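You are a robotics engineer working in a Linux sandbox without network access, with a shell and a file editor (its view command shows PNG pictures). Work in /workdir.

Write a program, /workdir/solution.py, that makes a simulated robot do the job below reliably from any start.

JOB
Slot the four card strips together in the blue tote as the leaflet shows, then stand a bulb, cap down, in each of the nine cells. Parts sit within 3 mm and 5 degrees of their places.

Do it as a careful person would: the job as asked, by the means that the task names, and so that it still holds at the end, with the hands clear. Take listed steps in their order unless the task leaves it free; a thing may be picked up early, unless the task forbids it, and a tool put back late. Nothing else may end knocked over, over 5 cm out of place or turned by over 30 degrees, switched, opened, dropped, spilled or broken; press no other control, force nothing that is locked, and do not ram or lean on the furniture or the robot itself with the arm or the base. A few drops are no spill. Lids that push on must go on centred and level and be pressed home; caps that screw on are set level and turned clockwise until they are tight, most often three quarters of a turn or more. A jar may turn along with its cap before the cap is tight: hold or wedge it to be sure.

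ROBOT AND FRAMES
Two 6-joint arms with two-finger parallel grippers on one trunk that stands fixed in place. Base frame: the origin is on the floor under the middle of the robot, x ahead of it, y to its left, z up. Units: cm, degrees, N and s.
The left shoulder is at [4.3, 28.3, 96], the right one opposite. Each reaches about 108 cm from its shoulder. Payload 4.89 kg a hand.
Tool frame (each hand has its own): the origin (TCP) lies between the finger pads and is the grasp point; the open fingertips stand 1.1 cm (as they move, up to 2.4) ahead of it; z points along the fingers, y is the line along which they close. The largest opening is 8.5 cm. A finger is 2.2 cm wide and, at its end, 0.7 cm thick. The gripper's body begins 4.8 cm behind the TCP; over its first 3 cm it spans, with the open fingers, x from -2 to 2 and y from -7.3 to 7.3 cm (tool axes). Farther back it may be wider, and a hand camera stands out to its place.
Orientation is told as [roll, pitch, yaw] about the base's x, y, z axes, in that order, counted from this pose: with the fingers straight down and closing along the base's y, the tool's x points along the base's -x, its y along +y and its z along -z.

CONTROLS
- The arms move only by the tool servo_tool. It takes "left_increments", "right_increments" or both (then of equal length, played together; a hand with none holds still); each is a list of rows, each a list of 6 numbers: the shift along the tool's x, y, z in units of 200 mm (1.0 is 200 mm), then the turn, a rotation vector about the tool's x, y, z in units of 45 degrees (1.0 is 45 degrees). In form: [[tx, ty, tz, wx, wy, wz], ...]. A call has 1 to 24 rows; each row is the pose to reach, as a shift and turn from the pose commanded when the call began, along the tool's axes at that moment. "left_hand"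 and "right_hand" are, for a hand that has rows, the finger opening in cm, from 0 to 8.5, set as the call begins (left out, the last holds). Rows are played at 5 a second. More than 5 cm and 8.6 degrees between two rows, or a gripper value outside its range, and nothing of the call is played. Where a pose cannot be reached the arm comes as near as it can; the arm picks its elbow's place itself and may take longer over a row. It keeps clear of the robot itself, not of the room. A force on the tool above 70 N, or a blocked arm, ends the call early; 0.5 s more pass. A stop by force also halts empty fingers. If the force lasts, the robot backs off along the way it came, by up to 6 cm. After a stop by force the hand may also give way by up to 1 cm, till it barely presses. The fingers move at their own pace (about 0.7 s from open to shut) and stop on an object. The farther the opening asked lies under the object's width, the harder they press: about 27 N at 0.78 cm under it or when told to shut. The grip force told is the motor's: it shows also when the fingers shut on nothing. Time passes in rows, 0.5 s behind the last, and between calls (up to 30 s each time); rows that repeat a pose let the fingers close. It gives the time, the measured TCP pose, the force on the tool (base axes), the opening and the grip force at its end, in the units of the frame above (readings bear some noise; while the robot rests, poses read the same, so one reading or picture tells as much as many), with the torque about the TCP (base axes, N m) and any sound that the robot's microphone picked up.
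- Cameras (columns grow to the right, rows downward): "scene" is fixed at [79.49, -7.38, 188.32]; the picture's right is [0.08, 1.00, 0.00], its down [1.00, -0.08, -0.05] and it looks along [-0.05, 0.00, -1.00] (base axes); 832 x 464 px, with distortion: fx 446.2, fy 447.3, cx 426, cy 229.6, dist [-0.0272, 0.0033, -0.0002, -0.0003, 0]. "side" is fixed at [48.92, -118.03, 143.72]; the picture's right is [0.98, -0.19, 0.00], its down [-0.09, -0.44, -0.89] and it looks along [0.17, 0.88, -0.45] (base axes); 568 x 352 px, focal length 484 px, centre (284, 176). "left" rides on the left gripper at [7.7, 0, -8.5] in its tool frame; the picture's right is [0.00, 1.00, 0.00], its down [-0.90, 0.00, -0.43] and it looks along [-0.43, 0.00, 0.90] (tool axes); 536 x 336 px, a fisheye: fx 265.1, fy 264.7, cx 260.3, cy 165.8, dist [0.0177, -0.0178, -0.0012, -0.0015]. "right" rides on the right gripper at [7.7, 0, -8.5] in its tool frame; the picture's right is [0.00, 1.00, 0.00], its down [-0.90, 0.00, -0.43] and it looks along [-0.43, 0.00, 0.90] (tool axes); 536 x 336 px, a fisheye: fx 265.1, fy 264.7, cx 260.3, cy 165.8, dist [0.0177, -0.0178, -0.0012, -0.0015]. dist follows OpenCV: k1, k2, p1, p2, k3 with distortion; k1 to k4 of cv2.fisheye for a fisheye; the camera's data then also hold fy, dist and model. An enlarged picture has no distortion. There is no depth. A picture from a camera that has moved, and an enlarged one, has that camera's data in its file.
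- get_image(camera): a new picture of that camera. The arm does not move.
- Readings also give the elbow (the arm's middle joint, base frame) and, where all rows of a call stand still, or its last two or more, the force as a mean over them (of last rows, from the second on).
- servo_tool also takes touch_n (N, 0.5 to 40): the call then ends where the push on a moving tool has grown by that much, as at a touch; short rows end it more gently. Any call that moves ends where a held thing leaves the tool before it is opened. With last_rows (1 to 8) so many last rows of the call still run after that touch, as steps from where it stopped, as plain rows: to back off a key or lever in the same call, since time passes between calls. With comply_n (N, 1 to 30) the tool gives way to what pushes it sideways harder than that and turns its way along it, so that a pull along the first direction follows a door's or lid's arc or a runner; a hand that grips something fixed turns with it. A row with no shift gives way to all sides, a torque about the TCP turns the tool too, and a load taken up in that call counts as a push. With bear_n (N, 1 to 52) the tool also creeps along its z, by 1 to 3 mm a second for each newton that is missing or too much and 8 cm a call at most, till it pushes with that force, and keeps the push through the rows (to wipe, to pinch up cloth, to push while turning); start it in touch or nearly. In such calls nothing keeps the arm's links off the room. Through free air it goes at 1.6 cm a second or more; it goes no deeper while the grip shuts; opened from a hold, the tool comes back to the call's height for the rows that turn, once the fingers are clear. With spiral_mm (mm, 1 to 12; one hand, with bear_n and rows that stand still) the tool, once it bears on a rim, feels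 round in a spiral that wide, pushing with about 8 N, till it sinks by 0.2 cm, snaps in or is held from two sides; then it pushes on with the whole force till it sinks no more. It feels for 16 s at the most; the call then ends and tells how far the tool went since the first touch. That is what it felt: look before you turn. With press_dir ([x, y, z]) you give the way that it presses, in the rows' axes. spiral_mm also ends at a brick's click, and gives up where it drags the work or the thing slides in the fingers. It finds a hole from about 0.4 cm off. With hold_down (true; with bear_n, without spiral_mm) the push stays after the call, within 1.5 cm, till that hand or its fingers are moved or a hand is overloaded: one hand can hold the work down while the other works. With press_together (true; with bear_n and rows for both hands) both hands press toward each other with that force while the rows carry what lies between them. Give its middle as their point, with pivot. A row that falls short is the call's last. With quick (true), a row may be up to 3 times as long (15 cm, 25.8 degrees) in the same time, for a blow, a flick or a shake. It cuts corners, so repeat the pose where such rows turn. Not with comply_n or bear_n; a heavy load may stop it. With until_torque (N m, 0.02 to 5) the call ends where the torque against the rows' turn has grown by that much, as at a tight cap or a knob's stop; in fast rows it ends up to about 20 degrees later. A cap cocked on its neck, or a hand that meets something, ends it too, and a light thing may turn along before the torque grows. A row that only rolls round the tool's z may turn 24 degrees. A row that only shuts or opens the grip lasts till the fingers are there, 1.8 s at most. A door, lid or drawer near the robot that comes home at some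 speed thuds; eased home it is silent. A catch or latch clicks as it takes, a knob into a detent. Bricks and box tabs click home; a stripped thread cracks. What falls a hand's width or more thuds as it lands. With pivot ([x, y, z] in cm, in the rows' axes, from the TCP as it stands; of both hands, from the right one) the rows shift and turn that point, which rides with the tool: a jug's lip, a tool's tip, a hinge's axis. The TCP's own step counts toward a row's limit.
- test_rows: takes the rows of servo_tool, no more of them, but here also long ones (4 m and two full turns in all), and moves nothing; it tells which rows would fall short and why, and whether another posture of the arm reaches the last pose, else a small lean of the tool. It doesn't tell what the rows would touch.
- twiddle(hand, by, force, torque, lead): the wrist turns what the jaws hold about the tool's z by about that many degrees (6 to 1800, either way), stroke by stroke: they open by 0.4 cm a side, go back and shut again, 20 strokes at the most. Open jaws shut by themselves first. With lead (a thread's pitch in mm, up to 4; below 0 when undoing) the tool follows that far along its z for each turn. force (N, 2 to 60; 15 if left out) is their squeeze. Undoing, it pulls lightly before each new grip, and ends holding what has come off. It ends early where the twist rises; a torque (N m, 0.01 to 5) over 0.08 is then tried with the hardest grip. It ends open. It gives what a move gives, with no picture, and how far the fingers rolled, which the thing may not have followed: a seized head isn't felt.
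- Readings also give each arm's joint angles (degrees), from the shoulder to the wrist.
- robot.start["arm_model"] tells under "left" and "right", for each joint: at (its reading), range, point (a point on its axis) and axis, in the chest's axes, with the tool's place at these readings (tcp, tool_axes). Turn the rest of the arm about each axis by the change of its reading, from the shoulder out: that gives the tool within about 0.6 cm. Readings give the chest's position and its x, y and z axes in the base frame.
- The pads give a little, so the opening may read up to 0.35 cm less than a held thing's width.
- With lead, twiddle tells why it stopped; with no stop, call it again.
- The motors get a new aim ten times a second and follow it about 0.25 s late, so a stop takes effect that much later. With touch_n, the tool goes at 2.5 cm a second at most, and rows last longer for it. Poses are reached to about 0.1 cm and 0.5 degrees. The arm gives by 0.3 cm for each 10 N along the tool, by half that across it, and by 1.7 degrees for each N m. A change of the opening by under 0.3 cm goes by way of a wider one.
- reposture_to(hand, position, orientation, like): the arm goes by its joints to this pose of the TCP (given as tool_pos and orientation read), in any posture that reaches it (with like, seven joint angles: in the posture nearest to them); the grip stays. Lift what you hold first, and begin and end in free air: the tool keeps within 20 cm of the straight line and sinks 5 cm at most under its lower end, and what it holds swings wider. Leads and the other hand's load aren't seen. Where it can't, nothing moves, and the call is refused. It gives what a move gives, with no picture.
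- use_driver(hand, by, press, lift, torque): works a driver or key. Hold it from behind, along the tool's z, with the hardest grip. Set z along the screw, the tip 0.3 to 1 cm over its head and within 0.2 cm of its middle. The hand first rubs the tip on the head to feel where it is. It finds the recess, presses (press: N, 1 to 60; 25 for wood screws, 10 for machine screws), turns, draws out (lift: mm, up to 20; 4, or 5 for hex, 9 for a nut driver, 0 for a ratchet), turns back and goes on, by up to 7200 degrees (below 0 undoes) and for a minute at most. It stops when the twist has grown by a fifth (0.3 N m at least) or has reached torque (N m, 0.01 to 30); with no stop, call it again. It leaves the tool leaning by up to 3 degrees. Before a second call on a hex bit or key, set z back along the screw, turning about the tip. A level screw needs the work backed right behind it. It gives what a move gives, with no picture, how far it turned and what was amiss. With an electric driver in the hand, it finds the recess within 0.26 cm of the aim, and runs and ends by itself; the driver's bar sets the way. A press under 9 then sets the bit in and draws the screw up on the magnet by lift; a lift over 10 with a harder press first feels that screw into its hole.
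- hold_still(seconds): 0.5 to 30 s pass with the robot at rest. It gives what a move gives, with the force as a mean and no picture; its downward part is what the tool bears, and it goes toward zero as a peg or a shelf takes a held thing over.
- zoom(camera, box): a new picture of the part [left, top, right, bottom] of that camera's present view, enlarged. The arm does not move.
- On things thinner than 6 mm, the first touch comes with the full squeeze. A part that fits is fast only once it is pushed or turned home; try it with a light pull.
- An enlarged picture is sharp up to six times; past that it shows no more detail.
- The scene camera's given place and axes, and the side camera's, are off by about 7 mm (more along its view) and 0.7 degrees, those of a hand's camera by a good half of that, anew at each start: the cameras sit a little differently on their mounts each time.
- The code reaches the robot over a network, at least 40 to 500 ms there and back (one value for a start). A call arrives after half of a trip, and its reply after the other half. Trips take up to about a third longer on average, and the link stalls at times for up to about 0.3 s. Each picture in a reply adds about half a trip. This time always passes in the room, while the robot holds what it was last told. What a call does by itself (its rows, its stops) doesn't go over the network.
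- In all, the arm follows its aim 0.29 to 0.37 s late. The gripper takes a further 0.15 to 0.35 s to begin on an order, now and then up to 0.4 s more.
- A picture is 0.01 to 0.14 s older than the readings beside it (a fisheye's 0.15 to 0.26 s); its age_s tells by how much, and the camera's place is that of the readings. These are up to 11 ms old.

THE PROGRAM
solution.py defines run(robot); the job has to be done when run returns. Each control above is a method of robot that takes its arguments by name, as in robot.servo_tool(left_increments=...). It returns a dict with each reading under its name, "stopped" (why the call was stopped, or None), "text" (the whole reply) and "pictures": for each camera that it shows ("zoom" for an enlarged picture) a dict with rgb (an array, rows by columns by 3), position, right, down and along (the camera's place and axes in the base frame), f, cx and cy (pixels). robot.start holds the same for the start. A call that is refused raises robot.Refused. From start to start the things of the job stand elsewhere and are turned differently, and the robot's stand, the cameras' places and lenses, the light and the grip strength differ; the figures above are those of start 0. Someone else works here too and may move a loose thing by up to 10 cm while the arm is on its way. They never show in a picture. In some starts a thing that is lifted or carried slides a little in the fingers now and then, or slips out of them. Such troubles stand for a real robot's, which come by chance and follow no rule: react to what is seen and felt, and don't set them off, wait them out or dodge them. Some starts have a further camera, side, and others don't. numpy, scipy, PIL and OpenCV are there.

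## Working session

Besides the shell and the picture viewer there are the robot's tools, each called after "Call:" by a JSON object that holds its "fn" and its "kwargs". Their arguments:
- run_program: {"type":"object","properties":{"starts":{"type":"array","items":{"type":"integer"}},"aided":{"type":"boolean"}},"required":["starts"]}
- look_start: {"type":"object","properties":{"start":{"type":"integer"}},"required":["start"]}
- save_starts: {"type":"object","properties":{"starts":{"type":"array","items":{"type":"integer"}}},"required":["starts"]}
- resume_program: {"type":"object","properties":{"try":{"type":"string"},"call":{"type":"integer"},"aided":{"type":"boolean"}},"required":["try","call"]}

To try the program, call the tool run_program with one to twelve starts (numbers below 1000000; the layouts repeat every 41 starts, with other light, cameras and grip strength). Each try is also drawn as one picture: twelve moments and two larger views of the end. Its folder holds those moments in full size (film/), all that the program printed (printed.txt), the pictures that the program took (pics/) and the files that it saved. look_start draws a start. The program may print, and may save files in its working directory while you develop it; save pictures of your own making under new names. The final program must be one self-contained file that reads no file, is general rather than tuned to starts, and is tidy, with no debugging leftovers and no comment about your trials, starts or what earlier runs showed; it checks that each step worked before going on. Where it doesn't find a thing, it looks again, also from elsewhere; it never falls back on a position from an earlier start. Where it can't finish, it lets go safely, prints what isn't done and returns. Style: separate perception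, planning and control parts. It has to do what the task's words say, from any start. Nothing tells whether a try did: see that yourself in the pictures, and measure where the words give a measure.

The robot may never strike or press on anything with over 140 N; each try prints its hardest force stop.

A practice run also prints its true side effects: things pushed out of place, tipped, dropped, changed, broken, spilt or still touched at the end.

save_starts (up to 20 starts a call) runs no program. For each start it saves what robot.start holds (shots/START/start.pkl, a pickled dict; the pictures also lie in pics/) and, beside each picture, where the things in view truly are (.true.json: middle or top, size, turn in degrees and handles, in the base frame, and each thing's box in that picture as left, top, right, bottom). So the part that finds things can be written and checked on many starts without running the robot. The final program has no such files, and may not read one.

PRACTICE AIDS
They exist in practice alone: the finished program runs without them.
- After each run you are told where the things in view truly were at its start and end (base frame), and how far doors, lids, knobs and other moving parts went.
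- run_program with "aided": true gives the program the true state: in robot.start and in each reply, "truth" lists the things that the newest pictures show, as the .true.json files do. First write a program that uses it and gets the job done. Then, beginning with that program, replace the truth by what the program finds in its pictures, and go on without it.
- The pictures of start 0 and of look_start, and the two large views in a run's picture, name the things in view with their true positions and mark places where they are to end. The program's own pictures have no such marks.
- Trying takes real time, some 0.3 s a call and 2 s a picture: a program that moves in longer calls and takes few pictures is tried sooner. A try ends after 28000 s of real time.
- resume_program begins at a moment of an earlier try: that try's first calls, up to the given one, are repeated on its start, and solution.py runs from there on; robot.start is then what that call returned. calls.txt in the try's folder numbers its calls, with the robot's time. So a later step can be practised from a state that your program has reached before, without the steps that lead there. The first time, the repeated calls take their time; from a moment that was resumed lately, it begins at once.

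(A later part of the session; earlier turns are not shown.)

```bash
cd /workdir; cat src/d_finding.py
```

```text
# ======================================================================================
# Perception: finding things
# ======================================================================================

WORKSPACE = np.array([[44, -68], [122, 68]])


def table_grid(step, z, low=WORKSPACE[0], high=WORKSPACE[1]):
    xs, ys = np.meshgrid(np.arange(low[0], high[0], step), np.arange(low[1], high[1], step))
    return np.c_[xs.ravel(), ys.ravel(), np.full(xs.size, z)]


def match(thing, poses, views):
    """How well the thing's pattern of colours meets the views in each of the poses; 1 at best."""
    score = np.zeros(len(poses))
    for points, measure, weight in thing.pattern():
        found = np.hstack([view.likeness(measure, apply(poses, points)) for view in views])
        seen = np.sum(~np.isnan(found), axis=1)
        unseen = np.maximum(0.6 * len(points) - seen, 0)
        score += weight * (np.nansum(found, axis=1) + 0.5 * unseen) / (seen + unseen)
    return score


def best_apart(poses, scores, count, distance, turned=360.0):
    """The indices of the best poses that differ from each other."""
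    chosen, left = [], np.argsort(-scores)
    while len(left) and len(chosen) < count:
        chosen.append(left[0])
        one, rest = poses[left[0]], poses[left]
        alike = np.minimum(*(np.abs(rest[:, :3, k] @ one[:3, k]) for k in (0, 1))) > np.cos(np.radians(min(turned, 180)))
        left = left[(gap(rest, one) > distance) | ~alike]
    return chosen


def climb(score, pose, spread, rounds=6, tries=60):
    """Improve a pose by trying ever smaller steps at random."""
    chance = np.random.default_rng(0)
    for scale in 0.7 ** np.arange(rounds):
        poses = pose @ twist(np.vstack([np.zeros(6), chance.normal(size=(tries, 6)) * spread * scale]))
        scores = score(poses)
        pose = poses[np.argmax(scores)]
    return pose, scores.max()


def flat(distance, degrees):
    """The spread of a thing that stands flat on the table."""
    return np.array([distance, distance, 0, 0, 0, degrees])


def find_standing(thing, views, yaws):
    """Search the table for a thing. Returns it in its likeliest pose, or None."""
    points, measure, _ = thing.pattern()[0]
    spots = table_grid(2.0, TABLE)
    probes = spots[:, None] + points[::3] * [0.5, 0.5, 1]
    promise = sum(np.nan_to_num(view.likeness(measure, probes)).mean(1) for view in views)
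    spots = spots[promise >= 0.4 * promise.max()]
    poses = (shift(spots)[:, None] @ turn(Z, np.array(yaws))).reshape(-1, 4, 4)
    best = best_apart(poses, match(thing, poses, views), 4, 6.0, 25.0)
    pose, score = max((climb(lambda tried: match(thing, tried, views), poses[k], flat(1.2, 6)) for k in best),
                      key=lambda found: found[1])
    return thing.at(pose) if score > 0.42 else None


def find_tote(views):
    """The tote is nearly square, so its outline has to tell which side is the longer one."""
    rough = find_standing(Tote(None), views, range(-45, 45, 10))
    if rough is None:
        return None
    totes = [rough.at(rough.pose @ turn(Z, yaw)) for yaw in (0, 90)]
    supports = [fit(tote, views, flat(2, 5), (2, 1, 0.5, 0.5)) for tote in totes]
    return totes[np.argmax(supports)]


def calibrate(tote, views, scene, mounts):
    """Fit the tote and the cameras' mounts together. Returns whether all pictures agree."""
    for mount in mounts.values():
        mount[:] = 0
    hands = [mounts[hand] for hand in HANDS]
    fit(tote, views, flat(3, 3), (2.5, 1.5, 1, 0.5), mounts=hands, mount_spread=[0.3] * 6)
    fit(tote, views, flat(1, 1), (0.4, 0.25, 0.15, 0.1), mounts=hands, mount_spread=[0.4] * 6)
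    seeming, _ = climb(lambda poses: match(tote, poses, [scene]), tote.pose, flat(1.5, 0.5))
    best, most = np.zeros(6), 0.0
    for guess in np.vstack([np.zeros(3), circle(6)]):
        scene.mount[:] = [*(place(tote.pose - seeming) + guess) @ scene.given[:3, :3], 0, 0, 0]
        support = fit(tote, [scene], flat(0, 0), (1, 0.5, 0.3, 0.2), mounts=[scene.mount], mount_spread=[0.7, 0.7, 1.2] + [0.7] * 3)
        if support > most + 0.02:
            best, most = scene.mount.copy(), support
    scene.mount[:] = best
    return len(views) > 3 and all(fit(tote, [view], flat(0, 0), (0.15,)) > 0.6 for view in views)


def find_holder(views, blockers):
    """The holder, with its outline fitted; or None."""
    rough = find_standing(Holder(None), views, range(-90, 90, 15))
    if rough is None:
        return None
    holders = [rough.at(rough.pose @ shift(0.8 * offset)) for offset in np.vstack([np.zeros(3), circle(4)])]
    return max(holders, key=lambda holder: fit(holder, views, flat(1, 4), (1.0, 0.6, 0.4, 0.2), blockers))


def find_spots(view):
    """Places that lie well within the table's edges."""
    grid = table_grid(2.0, TABLE)
    green = grid[view.likeness(is_green, grid) > 0.9]
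    if len(green) < 3:
        return green
    hull = cv2.convexHull(green[:, :2].astype(np.float32))
    return grid[[cv2.pointPolygonTest(hull, (x, y), True) > 9 for x, y, _ in grid]]


# ---- strips

def seen_colours(points, views, blockers, measure=None):
    """The colours, or a measure of them, at points: one row a view, nan where a point is not in sight."""
    rows = []
    for view in views:
        hidden = ~view.shows(points) | (view.blockers + blockers).hide(points, place(view.pose))
        rows.append(np.where(hidden[:, None], np.nan, view.likeness(measure, points)[:, None] if measure else view.colours(points)))
    return np.array(rows)


def known_mean(values):
    return np.nanmean(values) if np.any(~np.isnan(values)) else 0.0


def colour_share(strip, views, blockers):
    """How much of what shows of a strip has the colour of its kind."""
    points = np.vstack([strip.pattern()[0][0], np.outer(np.linspace(-10, 10, 8), X) + Z * strip.half[2]])
    return known_mean(seen_colours(apply(strip.pose, points), views, blockers, strip.measure))


def slot_contrast(strip, views, blockers):
    """How much the colour in the slots differs from that of the card on both sides of them."""
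    slots = np.array([[x, 0, strip.slot_side * z] for x in (-strip.slot, strip.slot) for z in (0.7, 1.3, 1.9, 2.5)])
    left, slot, right = (seen_colours(apply(strip.pose, slots + aside * X), views, blockers) for aside in (-0.8, 0, 0.8))
    return known_mean(np.linalg.norm(slot - (left + right) / 2, axis=-1) - np.linalg.norm(left - right, axis=-1) / 2)


def right_way_up(strip, views, blockers):
    """The strip, turned over if its slots show on the other side."""
    over = strip.at(strip.pose @ turn(X, 180))
    return over if slot_contrast(over, views, blockers) > slot_contrast(strip, views, blockers) + 0.02 else strip


def settle_strip(strip, views, blockers, spread):
    """Fit a strip from several starts along its length. Returns the best, and how sure it is."""
    tries = [strip.at(strip.pose @ shift(along * X)) for along in (0, -1.3, 1.3)]
    supports = [fit(tried, views, spread, (1.0, 0.6, 0.3, 0.2), blockers) for tried in tries]
    best = right_way_up(tries[np.argmax(supports)], views, blockers)
    support = fit(best, views, spread, (0.5, 0.3, 0.2, 0.12), blockers)
    return best, support * min(colour_share(best, views, blockers) / 0.6, 1)


def find_racked_strips(missing, views, world):
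    """The strips that stand in the holder; `missing` counts how many of each colour are sought."""
    fixed, spread = world.solids(), [1, 1, 0.1, 1, 0.2, 3]
    likely = []
    for slot in world.holder.slots():
        strip, sureness = max((settle_strip(Strip(colour, slot), views, fixed, spread) for colour in missing), key=lambda one: one[1])
        likely += [strip] if sureness > 0.35 else []
    found = [settle_strip(strip, views, sum((other.solids() for other in likely if other is not strip), fixed), spread) for strip in likely]
    found.sort(key=lambda one: -one[1])
    return [strip for colour, count in missing.items()
            for strip in [strip for strip, sureness in found if strip.colour == colour and sureness > 0.6][:count]]


def stray_patches(colour, view, world):
    """Places where a picture shows a strip's colour that no known thing accounts for."""
    grid = table_grid(2.0, TABLE + 2)
    grid = grid[np.linalg.norm(grid[:, None, :2] - world.spots[::3, :2], axis=2).min(1, initial=99) < 9]
    probes = grid[:, None] + np.vstack([circle(6) * 2, circle(8) * 4])
    scores = np.nan_to_num(view.without(world.known_colours()).likeness(Strip(colour, None).measure, probes)).mean(1)
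    return [grid[k] for k in best_apart(shift(grid), scores, 3, 18.0) if scores[k] > 0.3]


def strip_match(strip, poses, views):
    """Like `match`, but each view counts by how much of the strip's face it sees."""
    weights = np.array([np.abs(np.sum(poses[:, :3, 1] * unit(place(view.pose) - place(poses)), -1))
                        * view.shows(place(poses)) for view in views])
    return np.sum(weights * [match(strip, poses, [view]) for view in views], axis=0) / (weights.sum(0) + 0.4)


def find_stray_strip(colour, middle, views, world):
    """A strip that lies or leans in any way near a place; or None."""
    strip, fixed = Strip(colour, None), world.solids()
    masked = [view.without(world.known_colours()) for view in views]
    centres = np.vstack([table_grid(1.5, TABLE + z, middle[:2] - 16, middle[:2] + 16) for z in np.arange(0.2, 10, 1.4)])
    probes = centres[:, None] + np.vstack([np.zeros(3), np.eye(3), -np.eye(3)]) * 1.5
    promise = np.mean([np.nan_to_num(view.likeness(strip.measure, probes), nan=0.3).mean(1) for view in masked], axis=0)
    turns = np.array([turn(Z, yaw) @ turn(Y, pitch) @ turn(X, roll) for yaw in range(0, 180, 10)
                      for pitch in (-14, 0, 14) for roll in (-60, -30, 0, 30, 60, 90)])
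    poses = (shift(centres[np.argsort(-promise)[:450]])[:, None] @ turns).reshape(-1, 4, 4)
    corners = np.array(list(itertools.product((-1, 1), (0,), (-1, 1)))) * strip.half
    poses = poses[apply(poses, corners)[..., 2].min(1) > TABLE - 1.5]

    def score(tried):
        depth = np.maximum(-fixed.distance(apply(tried, strip.balls()[::4, :3]), 0.5), 0).max(1)
        return strip_match(strip, tried, masked) - 0.15 * depth

    scores = np.concatenate([strip_match(strip, part, masked) for part in np.array_split(poses, 12)])
    rough = sorted((climb(score, poses[k], [1.5, 0.8, 0.8, 12, 4, 4], 10, 100) for k in best_apart(poses, scores, 12, 2.5, 20.0)),
                   key=lambda one: -one[1])
    poses, scores = (np.array(column) for column in zip(*rough))
    found = [settle_strip(strip.at(poses[k]), views, fixed, [1.5, 1, 1, 10, 4, 4]) for k in best_apart(poses, scores, 5, 1.0, 8.0)]
    found = [one for one in found if strip_match(strip, one[0].pose[None], masked)[0] > 0.1]
    best, sureness = max(found, key=lambda one: one[1], default=(None, 0))
    return best if sureness > 0.55 else None


def is_home(strip, views, blockers):
    """Whether a strip is seen in this very pose."""
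    seen = strip.at(strip.pose)
    support = fit(seen, views, [0.1, 0.1, 1, 0.5, 3, 0.3], (1.0, 0.5, 0.25, 0.12), blockers)
    rise = np.abs(apply(inverse(strip.pose) @ seen.pose, np.outer([-1, 1], X) * strip.half[0])[:, 2]).max()
    return support > 0.5 and rise < 0.3 and colour_share(seen, views, blockers) > 0.35


# ---- bulbs

def roundness(view, centres, count):
    """How well a pale ball of a globe's size stands out at each centre, from 0 to 1; nan if unseen."""
    facing = pointing(centres - place(view.pose), centres)
    core, inner, outer = (view.likeness(paleness, apply(facing, circle(count) * Bulb.RADIUS * share))
                          for share in (0.4, 0.78, 1.22))
    inner = np.minimum(core, inner)
    return np.mean(np.clip((inner - outer) / (inner + 0.05) / 0.35, 0, 1) * np.clip(inner / 0.1 - 2.2, 0, 1), axis=1)


def search_globes(views, low, high, blockers):
    """The centres of globes between two corners of the table, the surest first."""
    centres = np.vstack([table_grid(0.45, TABLE + z, low, high) for z in (2.45, 3.2, 4.2, 5.3, 6.37, 6.97)])
    pale = np.array([view.likeness(paleness, centres) for view in views])
    centres = centres[np.sum(pale > 0.28, axis=0) >= np.maximum(0.5 * np.sum(~np.isnan(pale), axis=0), 1)]
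    centres = centres[blockers.distance(centres, 2.0) > 1.2]
    if len(centres):
        centres = centres[np.any([roundness(view, centres, 4) > 0.65 for view in views], axis=0)]
    if not len(centres):
        return []
    scores = np.array([np.where((view.blockers + blockers).hide(centres, place(view.pose), 0.7), np.nan,
                                roundness(view, centres, 16)) for view in views])
    counts = np.sum(~np.isnan(scores), axis=0) + 0.5
    found, free = [], np.ones(len(centres), bool)
    while True:
        totals = free * (np.nansum(scores, axis=0) + 0.15) / counts
        best = np.argmax(totals)
        if totals[best] < 0.62:
            return found
        found.append(centres[best])
        free &= np.linalg.norm(centres - centres[best], axis=1) > 4.2
        for view, row in zip(views, scores):
            eye = place(view.pose)
            if row[best] > 0.4:
                row[np.linalg.norm(np.cross(centres - eye, unit(centres[best] - eye)), axis=1) < 1.5] *= 0.3


def find_axis(centre, views, others):
    """The direction from a bulb's cap to its globe: the stem shows there, and the cap rests on something."""
    leans, azimuths = (np.radians(grid.reshape(-1, 1)) for grid in np.meshgrid(np.arange(0, 160, 4.0), np.arange(0, 360, 6.0)))
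    axes = bearings(azimuths[:, 0])[0] * np.sin(leans) + np.cos(leans) * Z
    stem = Bulb(None).balls()[1:]
    gaps = (others.distance(centre + stem[:, 2:3] * axes[:, None], 4.0) - stem[:, 3]).min(1)
    likely = np.argsort(np.abs(gaps))[:700]
    axes, scores = axes[likely], -3 * np.abs(gaps[likely]) * len(views)
    depths, across = (grid.reshape(-1, 1) for grid in np.meshgrid(np.arange(1.5, 5.3, 0.75), (-0.9, 0, 0.9)))
    for view in views:
        eye = place(view.pose)
        normal = np.cross(axes, unit(centre - eye))
        points = centre - depths * axes[:, None] + across * unit(normal)[:, None]
        hidden = (view.blockers + others).hide(points.reshape(-1, 3), eye, 0, 0.8).reshape(points.shape[:-1])
        beside = np.linalg.norm(np.cross(unit(points - eye), centre - eye), axis=-1) > Bulb.RADIUS + 0.25
        votes = np.nan_to_num(view.likeness(is_white, points) - 0.4) * beside * ~hidden
        scores += votes.sum(1) * np.linalg.norm(normal, axis=1)
    return axes[np.argmax(scores)]


def showing(views, point):
    """The views that have a point in sight."""
    return [view for view in views if view.shows(point) and not view.blockers.hide(point[None], place(view.pose))[0]]


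def upright_bulb(centre, world):
    """The bulb, if a globe at this place stands on its cap in a socket or freely; else None."""
    for tray in filter(None, (world.tote, world.carrier)):
        for cell in tray.CELLS:
            seat = place(tray.seat(cell))
            if np.linalg.norm((centre - seat)[:2]) < 0.6 and abs(centre[2] - seat[2]) < 0.4:
                return Bulb(pointing(centre - seat + Z * Bulb.FOOT, [*centre[:2], seat[2]]))
    floor = TABLE + (Carrier.FLOOR if world.carrier and world.carrier.covers(centre) else 0)
    props = sum((thing.solids() for thing in (world.tote, world.holder, *world.strips) if thing), Solids())
    if abs(centre[2] - floor - Bulb.FOOT) < 0.65 and props.distance(centre[None])[0] > Bulb.RADIUS + 0.15:
        return Bulb(shift([*centre[:2], floor + Bulb.FOOT]))
    return None


def find_bulbs(views, world, low=WORKSPACE[0], high=WORKSPACE[1]):
    """The bulbs between two corners of the table, loose or in the tote."""
    fixed = world.solids(bulbs=False)
    globes = [Globe(shift(centre)) for centre in search_globes(views, low, high, world.leaflet_solids())]
    bulbs = []
    for globe in globes:
        others = fixed + Solids(balls=[[*place(other.pose), Bulb.RADIUS] for other in globes if other is not globe])
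        seen = showing(views, place(globe.pose))
        if fit(globe, seen, [1, 1, 1, 0, 0, 0], (0.8, 0.4, 0.2, 0.15), others) < 0.5:
            continue
        bulb = upright_bulb(place(globe.pose), world)
        if bulb is None:
            bulb = Bulb(pointing(find_axis(place(globe.pose), seen, others), place(globe.pose)))
            fit(bulb, seen, [0.1, 0.1, 0.1, 1, 5, 0], (0.5, 0.3, 0.15), others)
        sights = np.array([place(view.pose) - place(bulb.pose) for view in seen])
        bulb.sure = bulb.lean() < 5 and angle(sights[:, None], sights).max() > 14
        bulbs.append(bulb)
    return bulbs


# ---- checks at work

def still_there(thing, views, blockers):
    """Whether a thing is where it is thought to be. If so, its pose is refined."""
    if isinstance(thing, Strip):
        seen = thing.at(thing.pose)
        good = fit(seen, views, [0.2, 0.2, 0.15, 0.5, 0.3, 1.0], (0.6, 0.3, 0.15, 0.1), blockers) > 0.45
        good = good and colour_share(seen, views, blockers) > 0.3
    else:
        seen = Globe(shift(place(thing.pose)))
        good = fit(seen, views, [0.5, 0.5, 0.12, 0, 0, 0], (0.8, 0.4, 0.2, 0.1), blockers) > 0.55
        seen.pose = frame(thing.pose[:3, :3], place(seen.pose))
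    if good and gap(seen.pose, thing.pose) < 0.8:
        thing.pose = seen.pose
        return True
    return False


def refit_held(thing, tool, views, blockers):
    """Fit a held thing, which may have slid or swung between the pads. Returns it and its support."""
    closing = np.abs(tool[:3, 1] @ thing.pose[:3, :3])
    spread = np.r_[1.3 - 1.2 * closing, 2 + 7 * closing]
    if isinstance(thing, Bulb):
        spread[5] = 0
    elif closing[1] > 0.9:
        spread[[1, 3, 5]] = 0.05, 0.7, 0.5
    pad = tool @ shift(Z)
    best, most = thing, 0.0
    for swing in (0, 10, -10, 22, -22, 38, -38, 55, -55, 75, -75):
        tried = thing.at(pad @ turn(Y, swing) @ inverse(pad) @ thing.pose)
        support = fit(tried, views, spread, (1.2, 0.7, 0.4, 0.25, 0.15, 0.1), blockers)
        if support > most + 0.03:
            best, most = tried, support
        if most > 0.78:
            break
    return right_way_up(best, views, blockers) if isinstance(best, Strip) else best, most
```

```bash
cd /workdir; cat src/e_reach.py src/f_plans.py
```

```text
# ======================================================================================
# Planning: where the arms reach, and the room that they need
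# ======================================================================================

SIDE = {'left': 1, 'right': -1}
UPPER_ARM, FOREARM, ARM_OFFSET, WRIST_OFFSET, TOOL_LENGTH = 42.5, 39.2, 13.4, 10.0, 24.2
JOINT_LIMITS = np.array([[-150, -80, 8, -30, 20, -170], [150, 100, 158, 240, 160, 170]])
DOWN = np.diag([-1.0, 1.0, -1.0, 1.0])
CAMERA = frame(np.c_[Y, unit([-0.9, 0, -0.43]), unit([-0.43, 0, 0.9])], [7.7, 0, -8.5])
WIDE_OPEN = 8.5


def shoulder(hand):
    return np.array([6.0, 42.0 * SIDE[hand], 96.0])


def bearings(radians):
    """The level direction at each bearing, and the one to the left of it."""
    out = np.stack([np.cos(radians), np.sin(radians), 0 * radians], -1)
    return out, np.cross(Z, out)


def joints(hand, poses):
    """The six joint angles for poses of the tool, and how much farther the arm could stretch."""
    side, x, z = SIDE[hand], poses[..., :3, 0], poses[..., :3, 2]
    wrist = place(poses) - TOOL_LENGTH * z - shoulder(hand)
    aside = np.arcsin(np.clip(ARM_OFFSET / np.hypot(wrist[..., 0], wrist[..., 1]), -1, 1))
    bearing = np.arctan2(wrist[..., 1], wrist[..., 0]) + side * aside
    out, left = bearings(bearing)
    link = unit(np.cross(z, left))
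    end = wrist - WRIST_OFFSET * link
    ahead, above = np.sum(end * out, -1), end[..., 2]
    length = np.hypot(ahead, above)
    elbow = np.arccos(np.clip((length ** 2 - UPPER_ARM ** 2 - FOREARM ** 2) / (2 * UPPER_ARM * FOREARM), -1, 1))
    lift = np.arctan2(ahead, above) - np.arctan2(FOREARM * np.sin(elbow), UPPER_ARM + FOREARM * np.cos(elbow))
    nod = lift + elbow - np.arctan2(-link[..., 2], np.sum(link * out, -1))
    swing = np.pi / 2 + side * np.arcsin(np.clip(np.sum(z * left, -1), -1, 1))
    roll = side * np.arctan2(np.sum(np.cross(z, link) * x, -1), -np.sum(link * x, -1))
    angles = np.degrees(np.stack([-side * bearing, lift, elbow, nod, swing, roll], -1))
    return angles, UPPER_ARM + FOREARM - length


def linkage(hand, angles):
    """The tool's pose at these joint angles, and balls that cover the arm."""
    side = SIDE[hand]
    base, lift, bend, nod, swing, roll = np.moveaxis(np.radians(angles)[..., None], -2, 0)
    out, left = bearings(-side * base[..., 0])
    inward = -side * left
    elbow = shoulder(hand) + UPPER_ARM * (np.sin(lift) * out + np.cos(lift) * Z)
    end = elbow + FOREARM * (np.sin(lift + bend) * out + np.cos(lift + bend) * Z)
    link = np.cos(lift + bend - nod) * out - np.sin(lift + bend - nod) * Z
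    corner = end + ARM_OFFSET * inward
    wrist = corner + WRIST_OFFSET * link
    z = np.sin(swing) * np.cross(left, link) + np.cos(swing) * inward
    x = np.sin(side * roll) * np.cross(z, link) - np.cos(roll) * link
    limbs = [(shoulder(hand) + 14 * inward, elbow + 14 * inward, 6.5, 5), (elbow, elbow + 7 * inward, 7.0, 2),
             (elbow, end, 4.8, 8), (end - 2 * inward, corner, 4.6, 4), (corner - 2 * link, wrist, 4.6, 3),
             (wrist - 2 * z, wrist + 4 * z, 4.6, 2)]
    balls = [np.concatenate([a + share * (b - a), 0 * roll + radius], -1)
             for a, b, radius, count in limbs for share in np.linspace(0, 1, count)]
    return frame(np.stack([x, np.cross(z, x), z], -1), wrist + TOOL_LENGTH * z), np.stack(balls, -2)


def reachable(hand, poses, spare=0.4):
    angles, slack = joints(hand, poses)
    return (slack > spare) & np.all((angles > JOINT_LIMITS[0]) & (angles < JOINT_LIMITS[1]), axis=-1)


def fingertip(opening):
    """How far the fingertips stand ahead of the TCP."""
    return np.sqrt(5.7 ** 2 - (opening / 2 - 0.52) ** 2) - 3.25


def hand_balls(opening):
    """Balls in the tool's frame that cover the gripper and its camera."""
    tip, pad = fingertip(opening), opening / 2
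    finger = [(x, pad + 0.35, tip - 0.35, 0.35) for x in (-0.75, 0, 0.75)]
    for x in (-1, 1):
        finger += [(0.45 * x, pad + 0.65, tip - back, 0.65) for back in (1.3, 2.2, 3.1)]
        finger += [(0.75 * x, pad + 0.95, tip - back, 0.35) for back in (1.0, 1.7)]
        finger += [(x, pad + 1.2, tip - 4.4, 0.95), (x, pad + 2.7, tip - 4.9, 0.95),
                   (0.8 * x, pad / 2 + 4.2, tip - 6.8, 1.3)]
    finger = np.array(finger + [(0, 5.3, tip - 9, 1.9), (0, 2, -7, 2.3)])
    body = [(0, 0, -11, 4.0), (0, 0, -15, 4.0), (0, 0, -19, 4.2), (-4.4, 0, -10.2, 2.6),
            (8.2, 0, -9.8, 2.4), (5.2, 0, -12, 2.2)]
    return np.vstack([finger, finger * [1, -1, 1, 1], body])


def body_balls(hand, poses, riders):
    """The balls of the arm, and of what rides with the tool, for a pose or a stack of poses."""
    centres = apply(poses, riders[:, :3])
    radii = np.broadcast_to(riders[:, 3:], centres.shape[:-1] + (1,))
    return np.concatenate([linkage(hand, joints(hand, poses)[0])[1], np.concatenate([centres, radii], -1)], -2)


def room(hand, poses, riders, solids):
    """The least gap between the solids and an arm with its riders; -9 where it does not reach."""
    gaps = np.full(poses.shape[:-2], -9.0)
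    good = reachable(hand, poses)
    if good.any():
        balls = body_balls(hand, poses[good], riders)
        gaps[good] = (solids.distance(balls[..., :3], balls[..., 3] + 4.0) - balls[..., 3]).min(-1)
    return gaps


def effort(hand, start, poses):
    """Roughly how many seconds it takes to get from one pose to each of the others."""
    change = np.abs(joints(hand, poses)[0] - joints(hand, start)[0])
    return np.maximum(change.max(-1) / 40, gap(start, poses) / 20)


def straight(a, b):
    step = untwist(inverse(a) @ b)
    return between(a, b, int(max(np.linalg.norm(step[:3]) / 0.8, np.linalg.norm(step[3:]) / 1.6)) + 1)


def swept(hand, a, b, direct):
    """The way from a to b with the joints turning evenly, or with the TCP kept on a direct line."""
    first, last = joints(hand, a)[0], joints(hand, b)[0]
    steps = int(max(np.abs(last - first).sum() / 2, gap(a, b) / 0.8)) + 1
    shares = np.arange(1, steps + 1)[:, None] / steps
    path = linkage(hand, first + shares * (last - first))[0]
    return frame(path[:, :3, :3], place(a) + shares * (place(b) - place(a))) if direct else path


def raised(hand, pose, height):
    """The pose lifted to a height, and drawn toward the shoulder as far as the reach demands."""
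    if place(pose)[2] >= height:
        return pose
    inward = unit((shoulder(hand) - place(pose)) * [1, 1, 0])
    poses = shift(np.outer(np.arange(0, 12, 0.5), inward) + (height - place(pose)[2]) * Z) @ pose
    return poses[np.argmax(reachable(hand, poses, 0.8))]


def plan_route(hand, start, goal, riders, solids, margin=2.2):
    """The lowest clear way between two poses, or None. A long way passes above a standing bulb's height."""
    ends = np.stack([start, goal])
    balls = body_balls(hand, ends, riders)
    end_room = (solids.distance(balls[..., :3], balls[..., 3] + 4.0) - balls[..., 3]).min(-1)
    lowest = min(place(start)[2], place(goal)[2])
    for height in [lowest] + [h for h in (86, 88, 90, 91.5, 93, 95, 98, 102, 107, 114, 122) if h > lowest + 0.5]:
        a, b = raised(hand, start, height), raised(hand, goal, height)
        bottom = (apply(np.stack([a, b]), riders[:, :3])[..., 2] - riders[:, 3]).min()
        if bottom < TABLE + 10.3 and np.linalg.norm(place(a - b)[:2]) > 6:
            continue
        for direct in (True, False):
            path = np.concatenate([straight(start, a), swept(hand, a, b, direct), straight(b, goal)])
            away = np.stack([gap(path, end) + angle(path[:, :3, 0], end[:3, 0]) / 6 for end in ends], -1)
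            needed = np.minimum(margin, (end_room - 0.15 + 0.2 * np.maximum(away - 4, 0)).min(-1))
            jumps = np.abs(np.diff(joints(hand, path)[0], axis=0)).max()
            checked = (np.arange(len(path)) % 2 == 0) & (away[:, 0] > 1)
            if jumps < 30 and np.all(room(hand, path[checked], riders, solids) >= needed[checked]):
                return path
    return None


def tool_turns(leans, yaws=12):
    """Poses of a tool that points down or leans to some side, at each turn about its own axis."""
    axes = circle(12)
    tilts = np.concatenate([turn(axes, np.full(12, lean))[:12 if lean else 1] for lean in leans])
    return (tilts[:, None] @ turn(Z, np.arange(yaws) * 360 / yaws) @ DOWN).reshape(-1, 4, 4)


def viewpoints(target, distances, leans=(0, 15, 30, 45)):
    """Poses of the tool whose camera has the target a little above the middle of its picture."""
    sights = apply(CAMERA, np.outer(distances, unit([0, -0.12, 1])))
    return (shift(target) @ tool_turns(leans)[:, None] @ shift(-sights)).reshape(-1, 4, 4)


def parked(hand):
    """A pose beside the table that leaves the table in sight and within the other arm's reach."""
    return standing(36, 60 * SIDE[hand], 0, 104) @ DOWN


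# ======================================================================================
# Planning: the world, and how to take things and put them
# ======================================================================================

class World:
    """What is known of the things on the table."""

    def __init__(self):
        self.tote = self.carrier = self.holder = self.leaflet = None
        self.strips, self.bulbs = [], []
        self.grooves, self.cells = set(), set()
        self.spots = np.zeros((0, 3))
        self.surveyed = False

    def leaflet_solids(self):
        return self.leaflet.solids() if self.leaflet else Solids()

    def contents(self, without=None, bulbs=True):
        """The solids of the strips and bulbs, loose or home."""
        things = self.strips + [Strip(key[0], self.tote.groove(key)) for key in sorted(self.grooves)]
        if bulbs:
            things += self.bulbs + [Bulb(self.tote.seat(cell)) for cell in sorted(self.cells)]
        return sum((thing.solids() for thing in things if thing is not without), Solids())

    def solids(self, without=None, bulbs=True):
        table = Solids([box([42, -150, 60], [200, 150, TABLE])])
        stands = filter(None, (self.tote, self.carrier, self.holder, self.leaflet))
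        return sum((thing.solids() for thing in stands), table) + self.contents(without, bulbs)

    def known_colours(self):
        """The solids of the known things whose colour is like a strip's."""
        return sum((thing.solids() for thing in (self.holder, self.leaflet) if thing), self.contents())

    def missing_strips(self):
        """How many strips of each colour are neither home nor found."""
        return (collections.Counter(key[0] for key in Tote.GROOVES if key not in self.grooves)
                - collections.Counter(strip.colour for strip in self.strips))

    def move_tote(self, found):
        """Take over a new pose of the tote, whose two ends look alike."""
        if self.tote and found.pose[:3, 0] @ self.tote.pose[:3, 0] < 0:
            found.pose = found.pose @ turn(Z, 180)
        self.tote = found

    def remove(self, thing):
        (self.strips if isinstance(thing, Strip) else self.bulbs).remove(thing)

    def add_bulb(self, bulb):
        """Note a bulb as filling a cell, or as loose."""
        for cell in Tote.CELLS:
            if gap(bulb.pose, self.tote.seat(cell)) < 0.45 and bulb.lean() < 4.5:
                self.cells.add(cell)
                return
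        self.bulbs.append(bulb)

    def sort_bulbs(self, bulbs):
        self.bulbs, self.cells = [], set()
        for bulb in bulbs:
            self.add_bulb(bulb)

    def left_to_do(self):
        counts = ((len(Tote.GROOVES) - len(self.grooves), 'strips to slot in'),
                  (len(Tote.CELLS) - len(self.cells), 'cells to fill'))
        return ' and '.join(f'{count} {what}' for count, what in counts if count)

    def obstacles(self, without=None):
        """Until all things are found, a layer as high as any of them covers the table."""
        layer = [] if self.surveyed else [box([42, -150, TABLE], [200, 150, TABLE + 9.5])]
        return self.solids(without) + Solids(layer)

    def open_grooves(self):
        """The grooves whose turn it is: the white strips go in before the brown ones."""
        left = [key for key in Tote.GROOVES if key not in self.grooves]
        return [key for key in left if key[0] == left[0][0]]

    def open_cells(self):
        """The empty cells, the farthest first, so that a leaning hand passes over empty ones."""
        return sorted((cell for cell in Tote.CELLS if cell not in self.cells),
                      key=lambda cell: -np.linalg.norm(place(self.tote.seat(cell)) - shoulder('right')))

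    def free_sockets(self, hand):
        """The carrier's empty sockets, the nearest first."""
        seats = {cell: place(self.carrier.seat(cell)) for cell in Tray.CELLS if self.carrier}
        return sorted((cell for cell, seat in seats.items()
                       if all(bulb.solids().distance(seat - np.outer([0, 4], Z)).min() > 3.5 for bulb in self.bulbs)),
                      key=lambda cell: np.linalg.norm(seats[cell] - shoulder(hand)))

    def free_spots(self, hand, near, without=None):
        """Clear places on the table within easy reach, the nearest first."""
        reach = np.linalg.norm((self.spots - shoulder(hand))[:, :2], axis=1)
        solids = self.solids(without)
        clear = np.min([Solids(solids.boxes[1:], solids.balls).distance(self.spots + Z * z) for z in (1, 6)], axis=0)
        cost = np.linalg.norm(self.spots - near, axis=1) / 10 - 1.5 * clear + np.abs(reach - 70) / 8
        good = np.flatnonzero((clear > 7) & (reach > 50) & (reach < 86))
        return self.spots[good][best_apart(shift(self.spots[good]), -cost[good], 5, 9.0)]


Take = collections.namedtuple('Take', 'hand thing grasp opening')
Put = collections.namedtuple('Put', 'tray key poses')

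BACK_OFF = 8.0
BULB_OPENING, BULB_RELEASE, BULB_AHEAD = 6.5, 5.25, 1.25
STRIP_OPENING, STRIP_RELEASE = 3.0, 1.8


def backed(poses, distance):
    return poses @ shift(-distance * Z)


def lifted(poses, distance):
    return shift(distance * Z) @ poses


def take_room(hand, tools, opening, solids, lift):
    """The least room for open fingers that come up to each pose along their axis and then lift."""
    steps = np.stack([backed(tools, distance) for distance in (0, 1.5, 3.5, BACK_OFF)])
    gaps = room(hand, steps, hand_balls(opening), solids)
    gaps[-1] -= 1.0
    return np.where(reachable(hand, lifted(tools, lift), 0.2), gaps.min(0), -9.0)


def put_room(hand, tools, opening, solids, rise):
    """The least room for fingers that come straight down to each pose, open, and draw back."""
    steps = np.stack([tools, lifted(tools, 1.2), lifted(tools, 3), lifted(tools, rise), backed(tools, 1.2), backed(tools, 4)])
    return room(hand, steps, hand_balls(opening), solids).min(0)


# ---- strips

def top_grasps(strip, leans, offsets=(0.0,)):
    """Tool poses in a strip's frame that pinch its top edge, leaning along the strip."""
    return np.array([shift([offset, 0, strip.half[2] - 0.9]) @ turn(Y, lean) @ turn(Z, yaw) @ DOWN
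                     for offset in offsets for lean in leans for yaw in (0, 180)])


def insertion(strip, groove, end):
    """The poses by which a strip enters its grooves, from hovering to home.

    It has hardly any play along its length. So one corner goes in first, well short of its wall,
    and is then laid against the wall, which leaves all the play to the other corner."""
    corner = np.array([end * strip.half[0], 0, -strip.half[2]])
    rim = Tote.HEIGHT - Tote.FLOOR
    steps = [(-0.25, rim + 2.4, 5), (-0.25, rim - 1.2, 5), (0.13, rim - 1.2, 5), (0.22, rim - 1.2, 0),
             (0.04, rim - 1.5, 0), (0.04, 0, 0)]
    return np.array([groove @ shift(corner + [end * out, 0, up]) @ turn(Y, end * pitch) @ shift(-corner)
                     for out, up, pitch in steps])


def plan_strip_put(hand, load, start, world):
    """The best way into an open groove for a held strip, and its cost; or None."""
    puts = [Put(world.tote, key, insertion(load, world.tote.groove(key) @ turn(Z, flip), end))
            for key in world.open_grooves() if key[0] == load.colour for flip in (0, 180) for end in (-1, 1)]
    if not puts:
        return None
    tools = np.array([put.poses for put in puts]) @ inverse(load.pose)
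    gaps = room(hand, np.concatenate([tools, backed(tools[:, -1:], 4)], axis=1), hand_balls(STRIP_RELEASE), world.solids())
    reach = np.array([np.linalg.norm(place(put.poses[-1]) - shoulder(hand)) for put in puts])
    costs = (0.1 * effort(hand, start, tools[:, 0]) - 0.1 * reach + angle(-tools[:, -1, :3, 2], Z) / 25
             + np.maximum(2 - joints(hand, tools)[1].min(1), 0))
    costs[gaps.min(1) < 0.25] = np.inf
    return (puts[np.argmin(costs)], costs.min()) if np.isfinite(costs.min()) else None


def plan_strip_take(strips, starts, world):
    """The best way to take one of the strips such that the same hand can put it in; or None."""
    options = []
    for leans, offsets in (((0, 10, -10), (0,)), ((20, -20, 30, -30, 40, -40), (0,)), ((0, 15, -15, 30, -30), (-1.5, 1.5, -7, 7))):
        for strip, hand in itertools.product(strips, HANDS):
            grasps = top_grasps(strip, leans, offsets)
            tools = strip.pose @ grasps
            gaps = take_room(hand, tools, STRIP_OPENING, world.solids(), 6.0)
            for k in np.flatnonzero(gaps > 0.25):
                put = plan_strip_put(hand, strip.at(inverse(grasps[k])), tools[k], world)
                if put:
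                    cost = put[1] + 0.1 * effort(hand, starts[hand], tools[k]) + 0.02 * gap(strip.pose, world.tote.pose)
                    cost += np.maximum(2 - joints(hand, tools[k])[1], 0) - 0.03 * SIDE[hand] * place(strip.pose)[1]
                    options.append((cost, Take(hand, strip, grasps[k], STRIP_OPENING)))
        if options:
            return min(options, key=lambda option: option[0])[1]
    return None


# ---- bulbs

BULB_LEANS = {'cell': (0, 10, 20, 30, 38), 'stand': (0, 15, 30, 40, 48, 54, 59, 64, 70), 'lay': (80, 65, 95, 50, 110, 125)}


def globe_grasp(lean):
    """The tool's pose in a bulb's frame; it leans about the line along which the fingers close."""
    return turn(Y, lean) @ DOWN @ shift(-BULB_AHEAD * Z)


def held(thing, tool):
    """A thing in the frame of the tool that holds it. A bulb's y axis is turned to the tool's."""
    pose = inverse(tool) @ thing.pose
    if isinstance(thing, Bulb):
        x = unit(np.cross(Y, pose[:3, 2]))
        pose = frame(np.c_[x, np.cross(pose[:3, 2], x), pose[:3, 2]], place(pose))
    return thing.at(pose)


def bulb_targets(kind, hand, near, world, without):
    """For each place of this kind: its tray, its cell, and the poses that a bulb may have there."""
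    if kind == 'cell':
        yaws = np.add.outer([0, 90, 180, 270], [33, 38, 43, 47, 52, 57]).ravel()
        return [(world.tote, cell, world.tote.seat(cell) @ turn(Z, yaws)) for cell in world.open_cells()]
    spots, yaws = world.free_spots(hand, near, without), turn(Z, np.arange(0, 360, 15))
    if kind == 'stand':
        return ([(world.carrier, cell, world.carrier.seat(cell) @ yaws) for cell in world.free_sockets(hand)]
                + [(None, None, shift(spot + Z * Bulb.FOOT) @ yaws) for spot in spots])
    targets = []
    for spot in spots:
        outward = np.degrees(np.arctan2(*(spot - shoulder(hand))[1::-1])) - 12 * SIDE[hand]
        lying = turn(Z, outward + np.array([-20, 0, 20]))[:, None] @ turn(Y, -78) @ turn(Z, np.array([0, 180]))
        targets.append((None, None, shift(spot + Z * Bulb.RADIUS) @ lying.reshape(-1, 4, 4)))
    return targets


def plan_bulb_put(kind, hand, load, start, world, without=None, first=False):
    """The best way to put a held bulb in a cell, or to stand or lay it elsewhere; or None."""
    solids, in_cell = world.solids(without), kind == 'cell'
    for tray, cell, poses in bulb_targets(kind, hand, place(start), world, without)[:1 if first else None]:
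        tools, rise = poses @ inverse(load.pose), 9.0 if in_cell else 5.5
        gaps = put_room(hand, tools, BULB_RELEASE if in_cell else BULB_OPENING, solids, rise)
        costs = 0.1 * effort(hand, start, tools) - 6 * np.minimum(gaps, 0.3 if in_cell else 1.5)
        costs += np.maximum(1.5 - joints(hand, lifted(tools, rise))[1], 0)
        costs[gaps < (0.0 if in_cell else 0.8)] = np.inf
        if np.isfinite(costs.min()):
            best = poses[np.argmin(costs)]
            return Put(tray, cell, np.stack([lifted(best, rise), best]))
    return None


def plan_bulb_take(bulb, kind, starts, world, least_room, first=False):
    """The best way to take a bulb such that the same hand can put it in a place of this kind; or None."""
    solids, yaws = world.solids(bulb), turn(Z, np.arange(0, 360, 10))
    hands = sorted(HANDS, key=lambda hand: np.linalg.norm(place(bulb.pose) - shoulder(hand)) + 12 * SIDE[hand])
    for size, hand in itertools.product(BULB_LEANS[kind], hands):
        options = []
        for lean, opening in itertools.product({size, -size}, (BULB_OPENING, 5.7)):
            grasps = yaws @ globe_grasp(lean)
            tools = bulb.pose @ grasps
            gaps = take_room(hand, tools, opening, solids, 3.0)
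            costs = 0.1 * effort(hand, starts[hand], tools) - np.minimum(gaps, 1.5) + 2 * np.abs(tools[:, 2, 1]) - opening
            costs[gaps < least_room] = np.inf
            if np.isfinite(costs.min()):
                options.append((costs.min(), Take(hand, bulb, grasps[np.argmin(costs)], opening)))
        for _, take in sorted(options, key=lambda option: option[0]):
            tool = bulb.pose @ take.grasp
            if plan_bulb_put(kind, hand, held(bulb, tool), tool, world, bulb, first):
                return take
    return None


def plan_next_bulb(starts, world):
    """How to take the next bulb: lying and far ones first, and straight to a cell where that can be done."""
    bulbs = sorted(world.bulbs, key=lambda bulb: -bulb.lean() - np.linalg.norm(place(bulb.pose) - shoulder('right')))
    ways = (('cell', True), ('cell', False), ('stand', False), ('lay', False))
    for least_room, (kind, first), bulb in itertools.product((0.6, 0.2, -0.1), ways, bulbs):
        take = plan_bulb_take(bulb, kind, starts, world, least_room, first)
        if take:
            return take
    return None
```

```bash
cd /workdir; cat src/g_control.py src/h_survey.py
```

```text
# ======================================================================================
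# Control: the arms and the cameras
# ======================================================================================

class Setback(Exception):
    """A step went otherwise than planned."""


class Arm:
    """One arm: its latest readings, the pose that it was last told, and what it holds."""
    ROW_UNITS = np.array([20.0, 20.0, 20.0, 45.0, 45.0, 45.0])

    def __init__(self, robot, hand):
        self.robot, self.hand = robot, hand
        self.heard_fall = False
        self.read(robot.start)
        self.aim = self.pose
        self.opening = min(self.width, WIDE_OPEN)
        self.load = None

    def read(self, reply):
        rotation = Rotation.from_euler('xyz', reply[self.hand + '_orientation'], degrees=True).as_matrix()
        self.pose = frame(rotation, reply[self.hand + '_tool_pos']) @ DOWN
        self.width = reply[self.hand + '_gripper_width']
        self.force = np.array(reply[self.hand + '_contact_force'])
        self.heard_fall |= 'thud' in reply.get('text', '')

    def carried(self):
        """The load in the base frame."""
        return self.load.at(self.pose @ self.load.pose)

    def holds(self, thing):
        return thing.GRIP_WIDTHS[0] < self.width < thing.GRIP_WIDTHS[1]

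    def riders(self, with_load=True):
        """Balls in the tool's frame that cover the hand and its load."""
        hand = hand_balls(np.clip(max(self.opening, self.width), 0, WIDE_OPEN))
        if self.load is None or not with_load:
            return hand
        return np.vstack([hand, Solids(balls=self.load.balls()).moved(self.load.pose).balls])

    def solids(self, with_load=True):
        return Solids(balls=body_balls(self.hand, self.pose, self.riders(with_load)))

    def play(self, poses, **options):
        """One call of the servo. Returns why it stopped early, or None."""
        rows = untwist(inverse(self.aim) @ poses) / self.ROW_UNITS
        reply = self.robot.servo_tool(**{self.hand + '_increments': rows.tolist()}, **options)
        self.read(reply)
        fell_short = gap(self.pose, poses[-1]) > 1.5 and not reply['stopped']
        self.aim = self.pose if reply['stopped'] or fell_short else poses[-1]
        if self.load and (not self.holds(self.load) or 'left the tool' in (reply['stopped'] or '')):
            self.load = None
            raise Setback(f'the {self.hand} hand lost what it held')
        return 'it fell short' if fell_short else reply['stopped']

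    def follow(self, path, step=4.0, rest=0, touch=None):
        """Follow a dense path in rows of the given length. Returns whether it ended at a touch."""
        steps = untwist(inverse(np.concatenate([[self.aim], path[:-1]])) @ path)
        done = np.cumsum(np.maximum(np.linalg.norm(steps[:, :3], axis=1) / step,
                                    np.linalg.norm(steps[:, 3:], axis=1) / min(7.8, 5 * step)) + 1e-6)
        count = int(np.ceil(done[-1]))
        marks = np.arange(1, count + 1) * done[-1] / count
        index = np.searchsorted(done, marks - 1e-9)
        behind = (done[index] - marks) / np.diff(done, prepend=0)[index]
        rows = path[index] @ twist(untwist(inverse(twist(steps[index]))) * behind[:, None])
        chunks = np.array_split(rows, -(-count // 20))
        chunks[-1] = np.concatenate([chunks[-1], np.repeat(rows[-1:], rest, axis=0)])
        for chunk in chunks:
            stopped = self.play(chunk, **({'touch_n': touch} if touch else {}))
            if stopped and touch and 'force' in stopped:
                return True
            if stopped:
                raise Setback(f'the {self.hand} arm stopped: {stopped}')
        return False

    def move(self, *goals, step=2.0, rest=0, touch=None):
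        """Go through the poses in straight lines."""
        path = np.concatenate([straight(a, b) for a, b in zip((self.aim,) + goals, goals)])
        return self.follow(path, step, rest, touch)

    def grip(self, opening):
        if opening != self.opening:
            self.opening = opening
            self.play(self.aim[None], **{self.hand + '_hand': float(opening)})

    def release(self, opening):
        self.load = None
        self.grip(opening)


class Rig:
    """Both arms and all cameras, moving among the things of a world."""

    def __init__(self, robot, world):
        self.robot, self.world = robot, world
        self.arms = {hand: Arm(robot, hand) for hand in HANDS}
        self.mounts = {camera: np.zeros(6) for camera in HANDS + ('scene',)}

    def other(self, arm):
        return self.arms['right' if arm.hand == 'left' else 'left']

    def aims(self):
        return {hand: arm.aim for hand, arm in self.arms.items()}

    def heard_fall(self):
        return any(arm.heard_fall for arm in self.arms.values())

    def loads(self):
        return sum((arm.carried().solids() for arm in self.arms.values() if arm.load), Solids())

    def view(self, picture, camera):
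        view = View(picture, self.mounts[camera])
        view.blockers = sum((arm.solids(with_load=False) for arm in self.arms.values()), Solids())
        return view

    def look(self, camera):
        return self.view(self.robot.get_image(camera=camera)['pictures'][camera], camera)

    def zoom(self, camera, view, points, border=8):
        """An enlarged picture of the part of a view that holds these points."""
        pixels = view.project(points)
        corners = np.clip([pixels.min(0) - border, pixels.max(0) + border], 0, view.size - 1)
        reply = self.robot.zoom(camera=camera, box=corners.astype(int).ravel().tolist())
        return self.view(reply['pictures']['zoom'], camera)

    def obstacles(self, arm):
        other = self.other(arm).solids()
        other.balls[:, 3] += 1.0
        return self.world.obstacles() + other

    def route(self, arm, goal):
        return plan_route(arm.hand, arm.aim, goal, arm.riders(), self.obstacles(arm))

    def park(self, arm):
        if gap(arm.aim, parked(arm.hand)) > 1:
            route = self.route(arm, parked(arm.hand))
            if route is None:
                raise Setback(f'no clear way to park the {arm.hand} arm')
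            arm.follow(route, 4.8)

    def make_way(self, arm, poses):
        """Park the other arm if this one would come near it."""
        other = self.other(arm)
        if other.load is None and room(arm.hand, poses, arm.riders(), other.solids()).min() < 3.0:
            self.park(other)

    def travel(self, arm, goal, rest=3):
        """Go to a pose by the lowest clear way."""
        lowest = plan_route(arm.hand, arm.aim, goal, arm.riders(), self.world.obstacles())
        if lowest is not None:
            self.make_way(arm, lowest)
        route = self.route(arm, goal)
        if route is None:
            raise Setback(f'no clear way for the {arm.hand} arm')
        arm.follow(route, 3.0 if arm.load else 4.5, rest)

    def look_from(self, arm, poses, merits, keep_out=Solids()):
        """Take a picture from the pose with the most merit that the arm gets to readily."""
        merits = merits - 0.1 * effort(arm.hand, arm.aim, poses)
        merits[room(arm.hand, poses, arm.riders(), self.obstacles(arm) + keep_out) < 2.5] = -np.inf
        for k in np.argsort(-merits)[:12]:
            if np.isfinite(merits[k]) and np.allclose(poses[k], arm.aim):
                return self.look(arm.hand)
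            route = self.route(arm, poses[k]) if np.isfinite(merits[k]) else None
            if route is not None:
                arm.follow(route, 4.5, rest=3)
                return self.look(arm.hand)
        return None

    def look_around(self, arm, target, distance, count, steep=50):
        """Pictures of a place from several sides, with the camera turned differently in each."""
        if self.other(arm).load is None:
            self.park(self.other(arm))
        poses = viewpoints(target, [distance])
        eyes = poses @ CAMERA
        sights = unit(place(eyes) - target)
        base = -np.maximum(angle(sights, Z) - (90 - steep), 0) / 10
        views = []
        for _ in range(count):
            news = [np.minimum(angle(eyes[:, :3, 0], view.pose[:3, 0]) / 80, 1)
                    + np.minimum(angle(sights, place(view.pose) - target) / 45, 1) for view in views]
            view = self.look_from(arm, poses, base + np.min(news, axis=0) if views else base)
            views += [view] if view else []
        return views

    def watch(self, worker, target, coming):
        """Pictures of a hand's work: its own, and the other hand's from the side of its pads.

        The other hand keeps out of the way of the poses that are coming."""
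        arm = self.other(worker)
        poses = np.concatenate([[arm.aim], viewpoints(target, [22, 28, 35])])
        eyes = poses @ CAMERA
        sights = target - place(eyes)
        aside = 90 - np.abs(90 - angle(sights, worker.aim[:3, 1]))
        merits = (-np.maximum(aside, 35) / 15 - np.linalg.norm(sights, axis=1) / 12
                  - np.maximum(angle(sights, eyes[:, :3, 2]) - 22, 0) / 4
                  - 4 * (worker.solids(with_load=False) + self.world.solids()).hide(place(eyes), target, 1.0))
        merits[0] += 0.6
        keep_out = body_balls(worker.hand, coming, worker.riders()).reshape(-1, 4) + [0, 0, 0, 1.0]
        side = self.look_from(arm, poses, merits, Solids(balls=keep_out))
        if side is None:
            self.make_way(worker, coming)
        return [self.look(worker.hand), side or self.look('scene')]


# ======================================================================================
# Control: looking for the things
# ======================================================================================

class Scout:
    """Takes the pictures that keep the world up to date."""

    def __init__(self, rig):
        self.rig, self.world = rig, rig.world
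        self.calibrated = False

    def views_of(self, target, distance, count, steep=50):
        """Pictures of a place from the free hand nearest to it."""
        views = []
        for arm in sorted(self.rig.arms.values(), key=lambda arm: np.linalg.norm(target - shoulder(arm.hand))):
            if arm.load is None and len(views) < count:
                views += self.rig.look_around(arm, target, distance, count - len(views), steep)
        return views

    def sweep(self):
        """Pictures of the whole table from the hands."""
        return [view for y in (40, 12, -12, -40) for view in self.views_of(np.array([80, y, TABLE]), 45, 1, 65)]

    def survey(self):
        """Find everything anew."""
        world, rig = self.world, self.rig
        world.surveyed = False
        for arm in rig.arms.values():
            if arm.load is None:
                rig.park(arm)
        scene = rig.look('scene')
        world.leaflet = world.leaflet or find_standing(Leaflet(None), [scene], range(-60, 61, 10))
        tote_views = self.locate_tote(scene)
        world.surveyed = any(arm.load for arm in rig.arms.values())
        for arm in rig.arms.values():
            arm.heard_fall = world.surveyed
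        if world.surveyed:
            return
        self.locate_stands(scene)
        self.locate_strips(scene, tote_views)
        self.locate_bulbs(scene, tote_views)
        world.spots = find_spots(scene)
        world.surveyed = True

    def locate_tote(self, scene):
        """Find the tote exactly. Returns the close pictures of it."""
        world = self.world
        contents = world.contents() + self.rig.loads()
        for attempt in range(3):
            if attempt or world.tote is None:
                found = find_tote(self.sweep() if attempt == 2 else [self.rig.look('scene') if attempt else scene])
                if found is None:
                    continue
                world.move_tote(found)
                contents = world.contents() + self.rig.loads()
            middle = place(world.tote.pose) + 3 * Z
            if not self.calibrated:
                views = [view for arm in self.rig.arms.values() for view in self.rig.look_around(arm, middle, 30, 3)]
                self.calibrated = calibrate(world.tote, views, scene, self.rig.mounts)
                if self.calibrated:
                    return views
            else:
                views = self.views_of(middle, 30, 2, 55)
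                if fit(world.tote, views, flat(2, 4), (1.5, 0.8, 0.4, 0.2, 0.12), contents) > 0.55:
                    return views
        raise Setback('the tote was not found')

    def locate_stands(self, scene):
        world = self.world
        if world.leaflet:
            fit(world.leaflet, [scene], flat(2, 3), (3, 2, 1))
        world.carrier = find_standing(Carrier(None), [scene], range(-45, 45, 10))
        if world.carrier:
            fit(world.carrier, [scene], flat(1, 5), (1.5, 1, 0.5, 0.3))
        world.holder = world.holder or find_standing(Holder(None), [scene], range(-90, 90, 15))

    def locate_strips(self, scene, tote_views):
        world = self.world
        world.strips = []
        for key in Tote.GROOVES:
            world.grooves.discard(key)
            if is_home(Strip(key[0], world.tote.groove(key)), tote_views, world.solids()):
                world.grooves.add(key)
        missing = collections.Counter(key[0] for key in Tote.GROOVES if key not in world.grooves)
        if +missing and world.holder:
            middle = place(world.holder.pose) + 5 * Z
            views = [scene] + self.views_of(middle, 28, 2, 55)
            racked = [strip for colour in +missing for strip in find_racked_strips(colour, missing[colour], views, world)]
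            for strip in racked:
                others = sum((other.solids() for other in racked if other is not strip), world.holder.solids())
                if fit(strip, views, [1, 1, 0.2, 1, 0.3, 3], (0.8, 0.5, 0.3, 0.2, 0.12), others) > 0.5:
                    world.strips.append(strip)
            refit_holder(world, views)

    def locate_bulbs(self, scene, tote_views):
        world = self.world
        views = [scene]
        middle = place((world.carrier or world.tote).pose) + 3 * Z
        views += self.views_of(middle, 48, 2, 55)
        if world.carrier:
            fit(world.carrier, views, flat(1, 3), (0.5, 0.3, 0.2))
        world.sort_bulbs(find_bulbs(views + tote_views[-2:], world))
        if len(world.bulbs) + len(world.cells) < len(Tote.CELLS):
            views += self.sweep()
            world.sort_bulbs(find_bulbs(views + tote_views[-2:], world))

    def look_closer(self, bulb):
        """Find the bulbs around one of them anew, from near by."""
        middle = place(bulb.pose)
        views = self.views_of(middle, 24, 2, 45)
        found = find_bulbs(views, self.world, middle[:2] - 9, middle[:2] + 9)
        near = [one for one in found if gap(one.pose, bulb.pose) < 3]
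        if not near:
            raise Setback('a bulb is not where it seemed to be')
        bulb.pose, bulb.sure = near[0].pose, True
```

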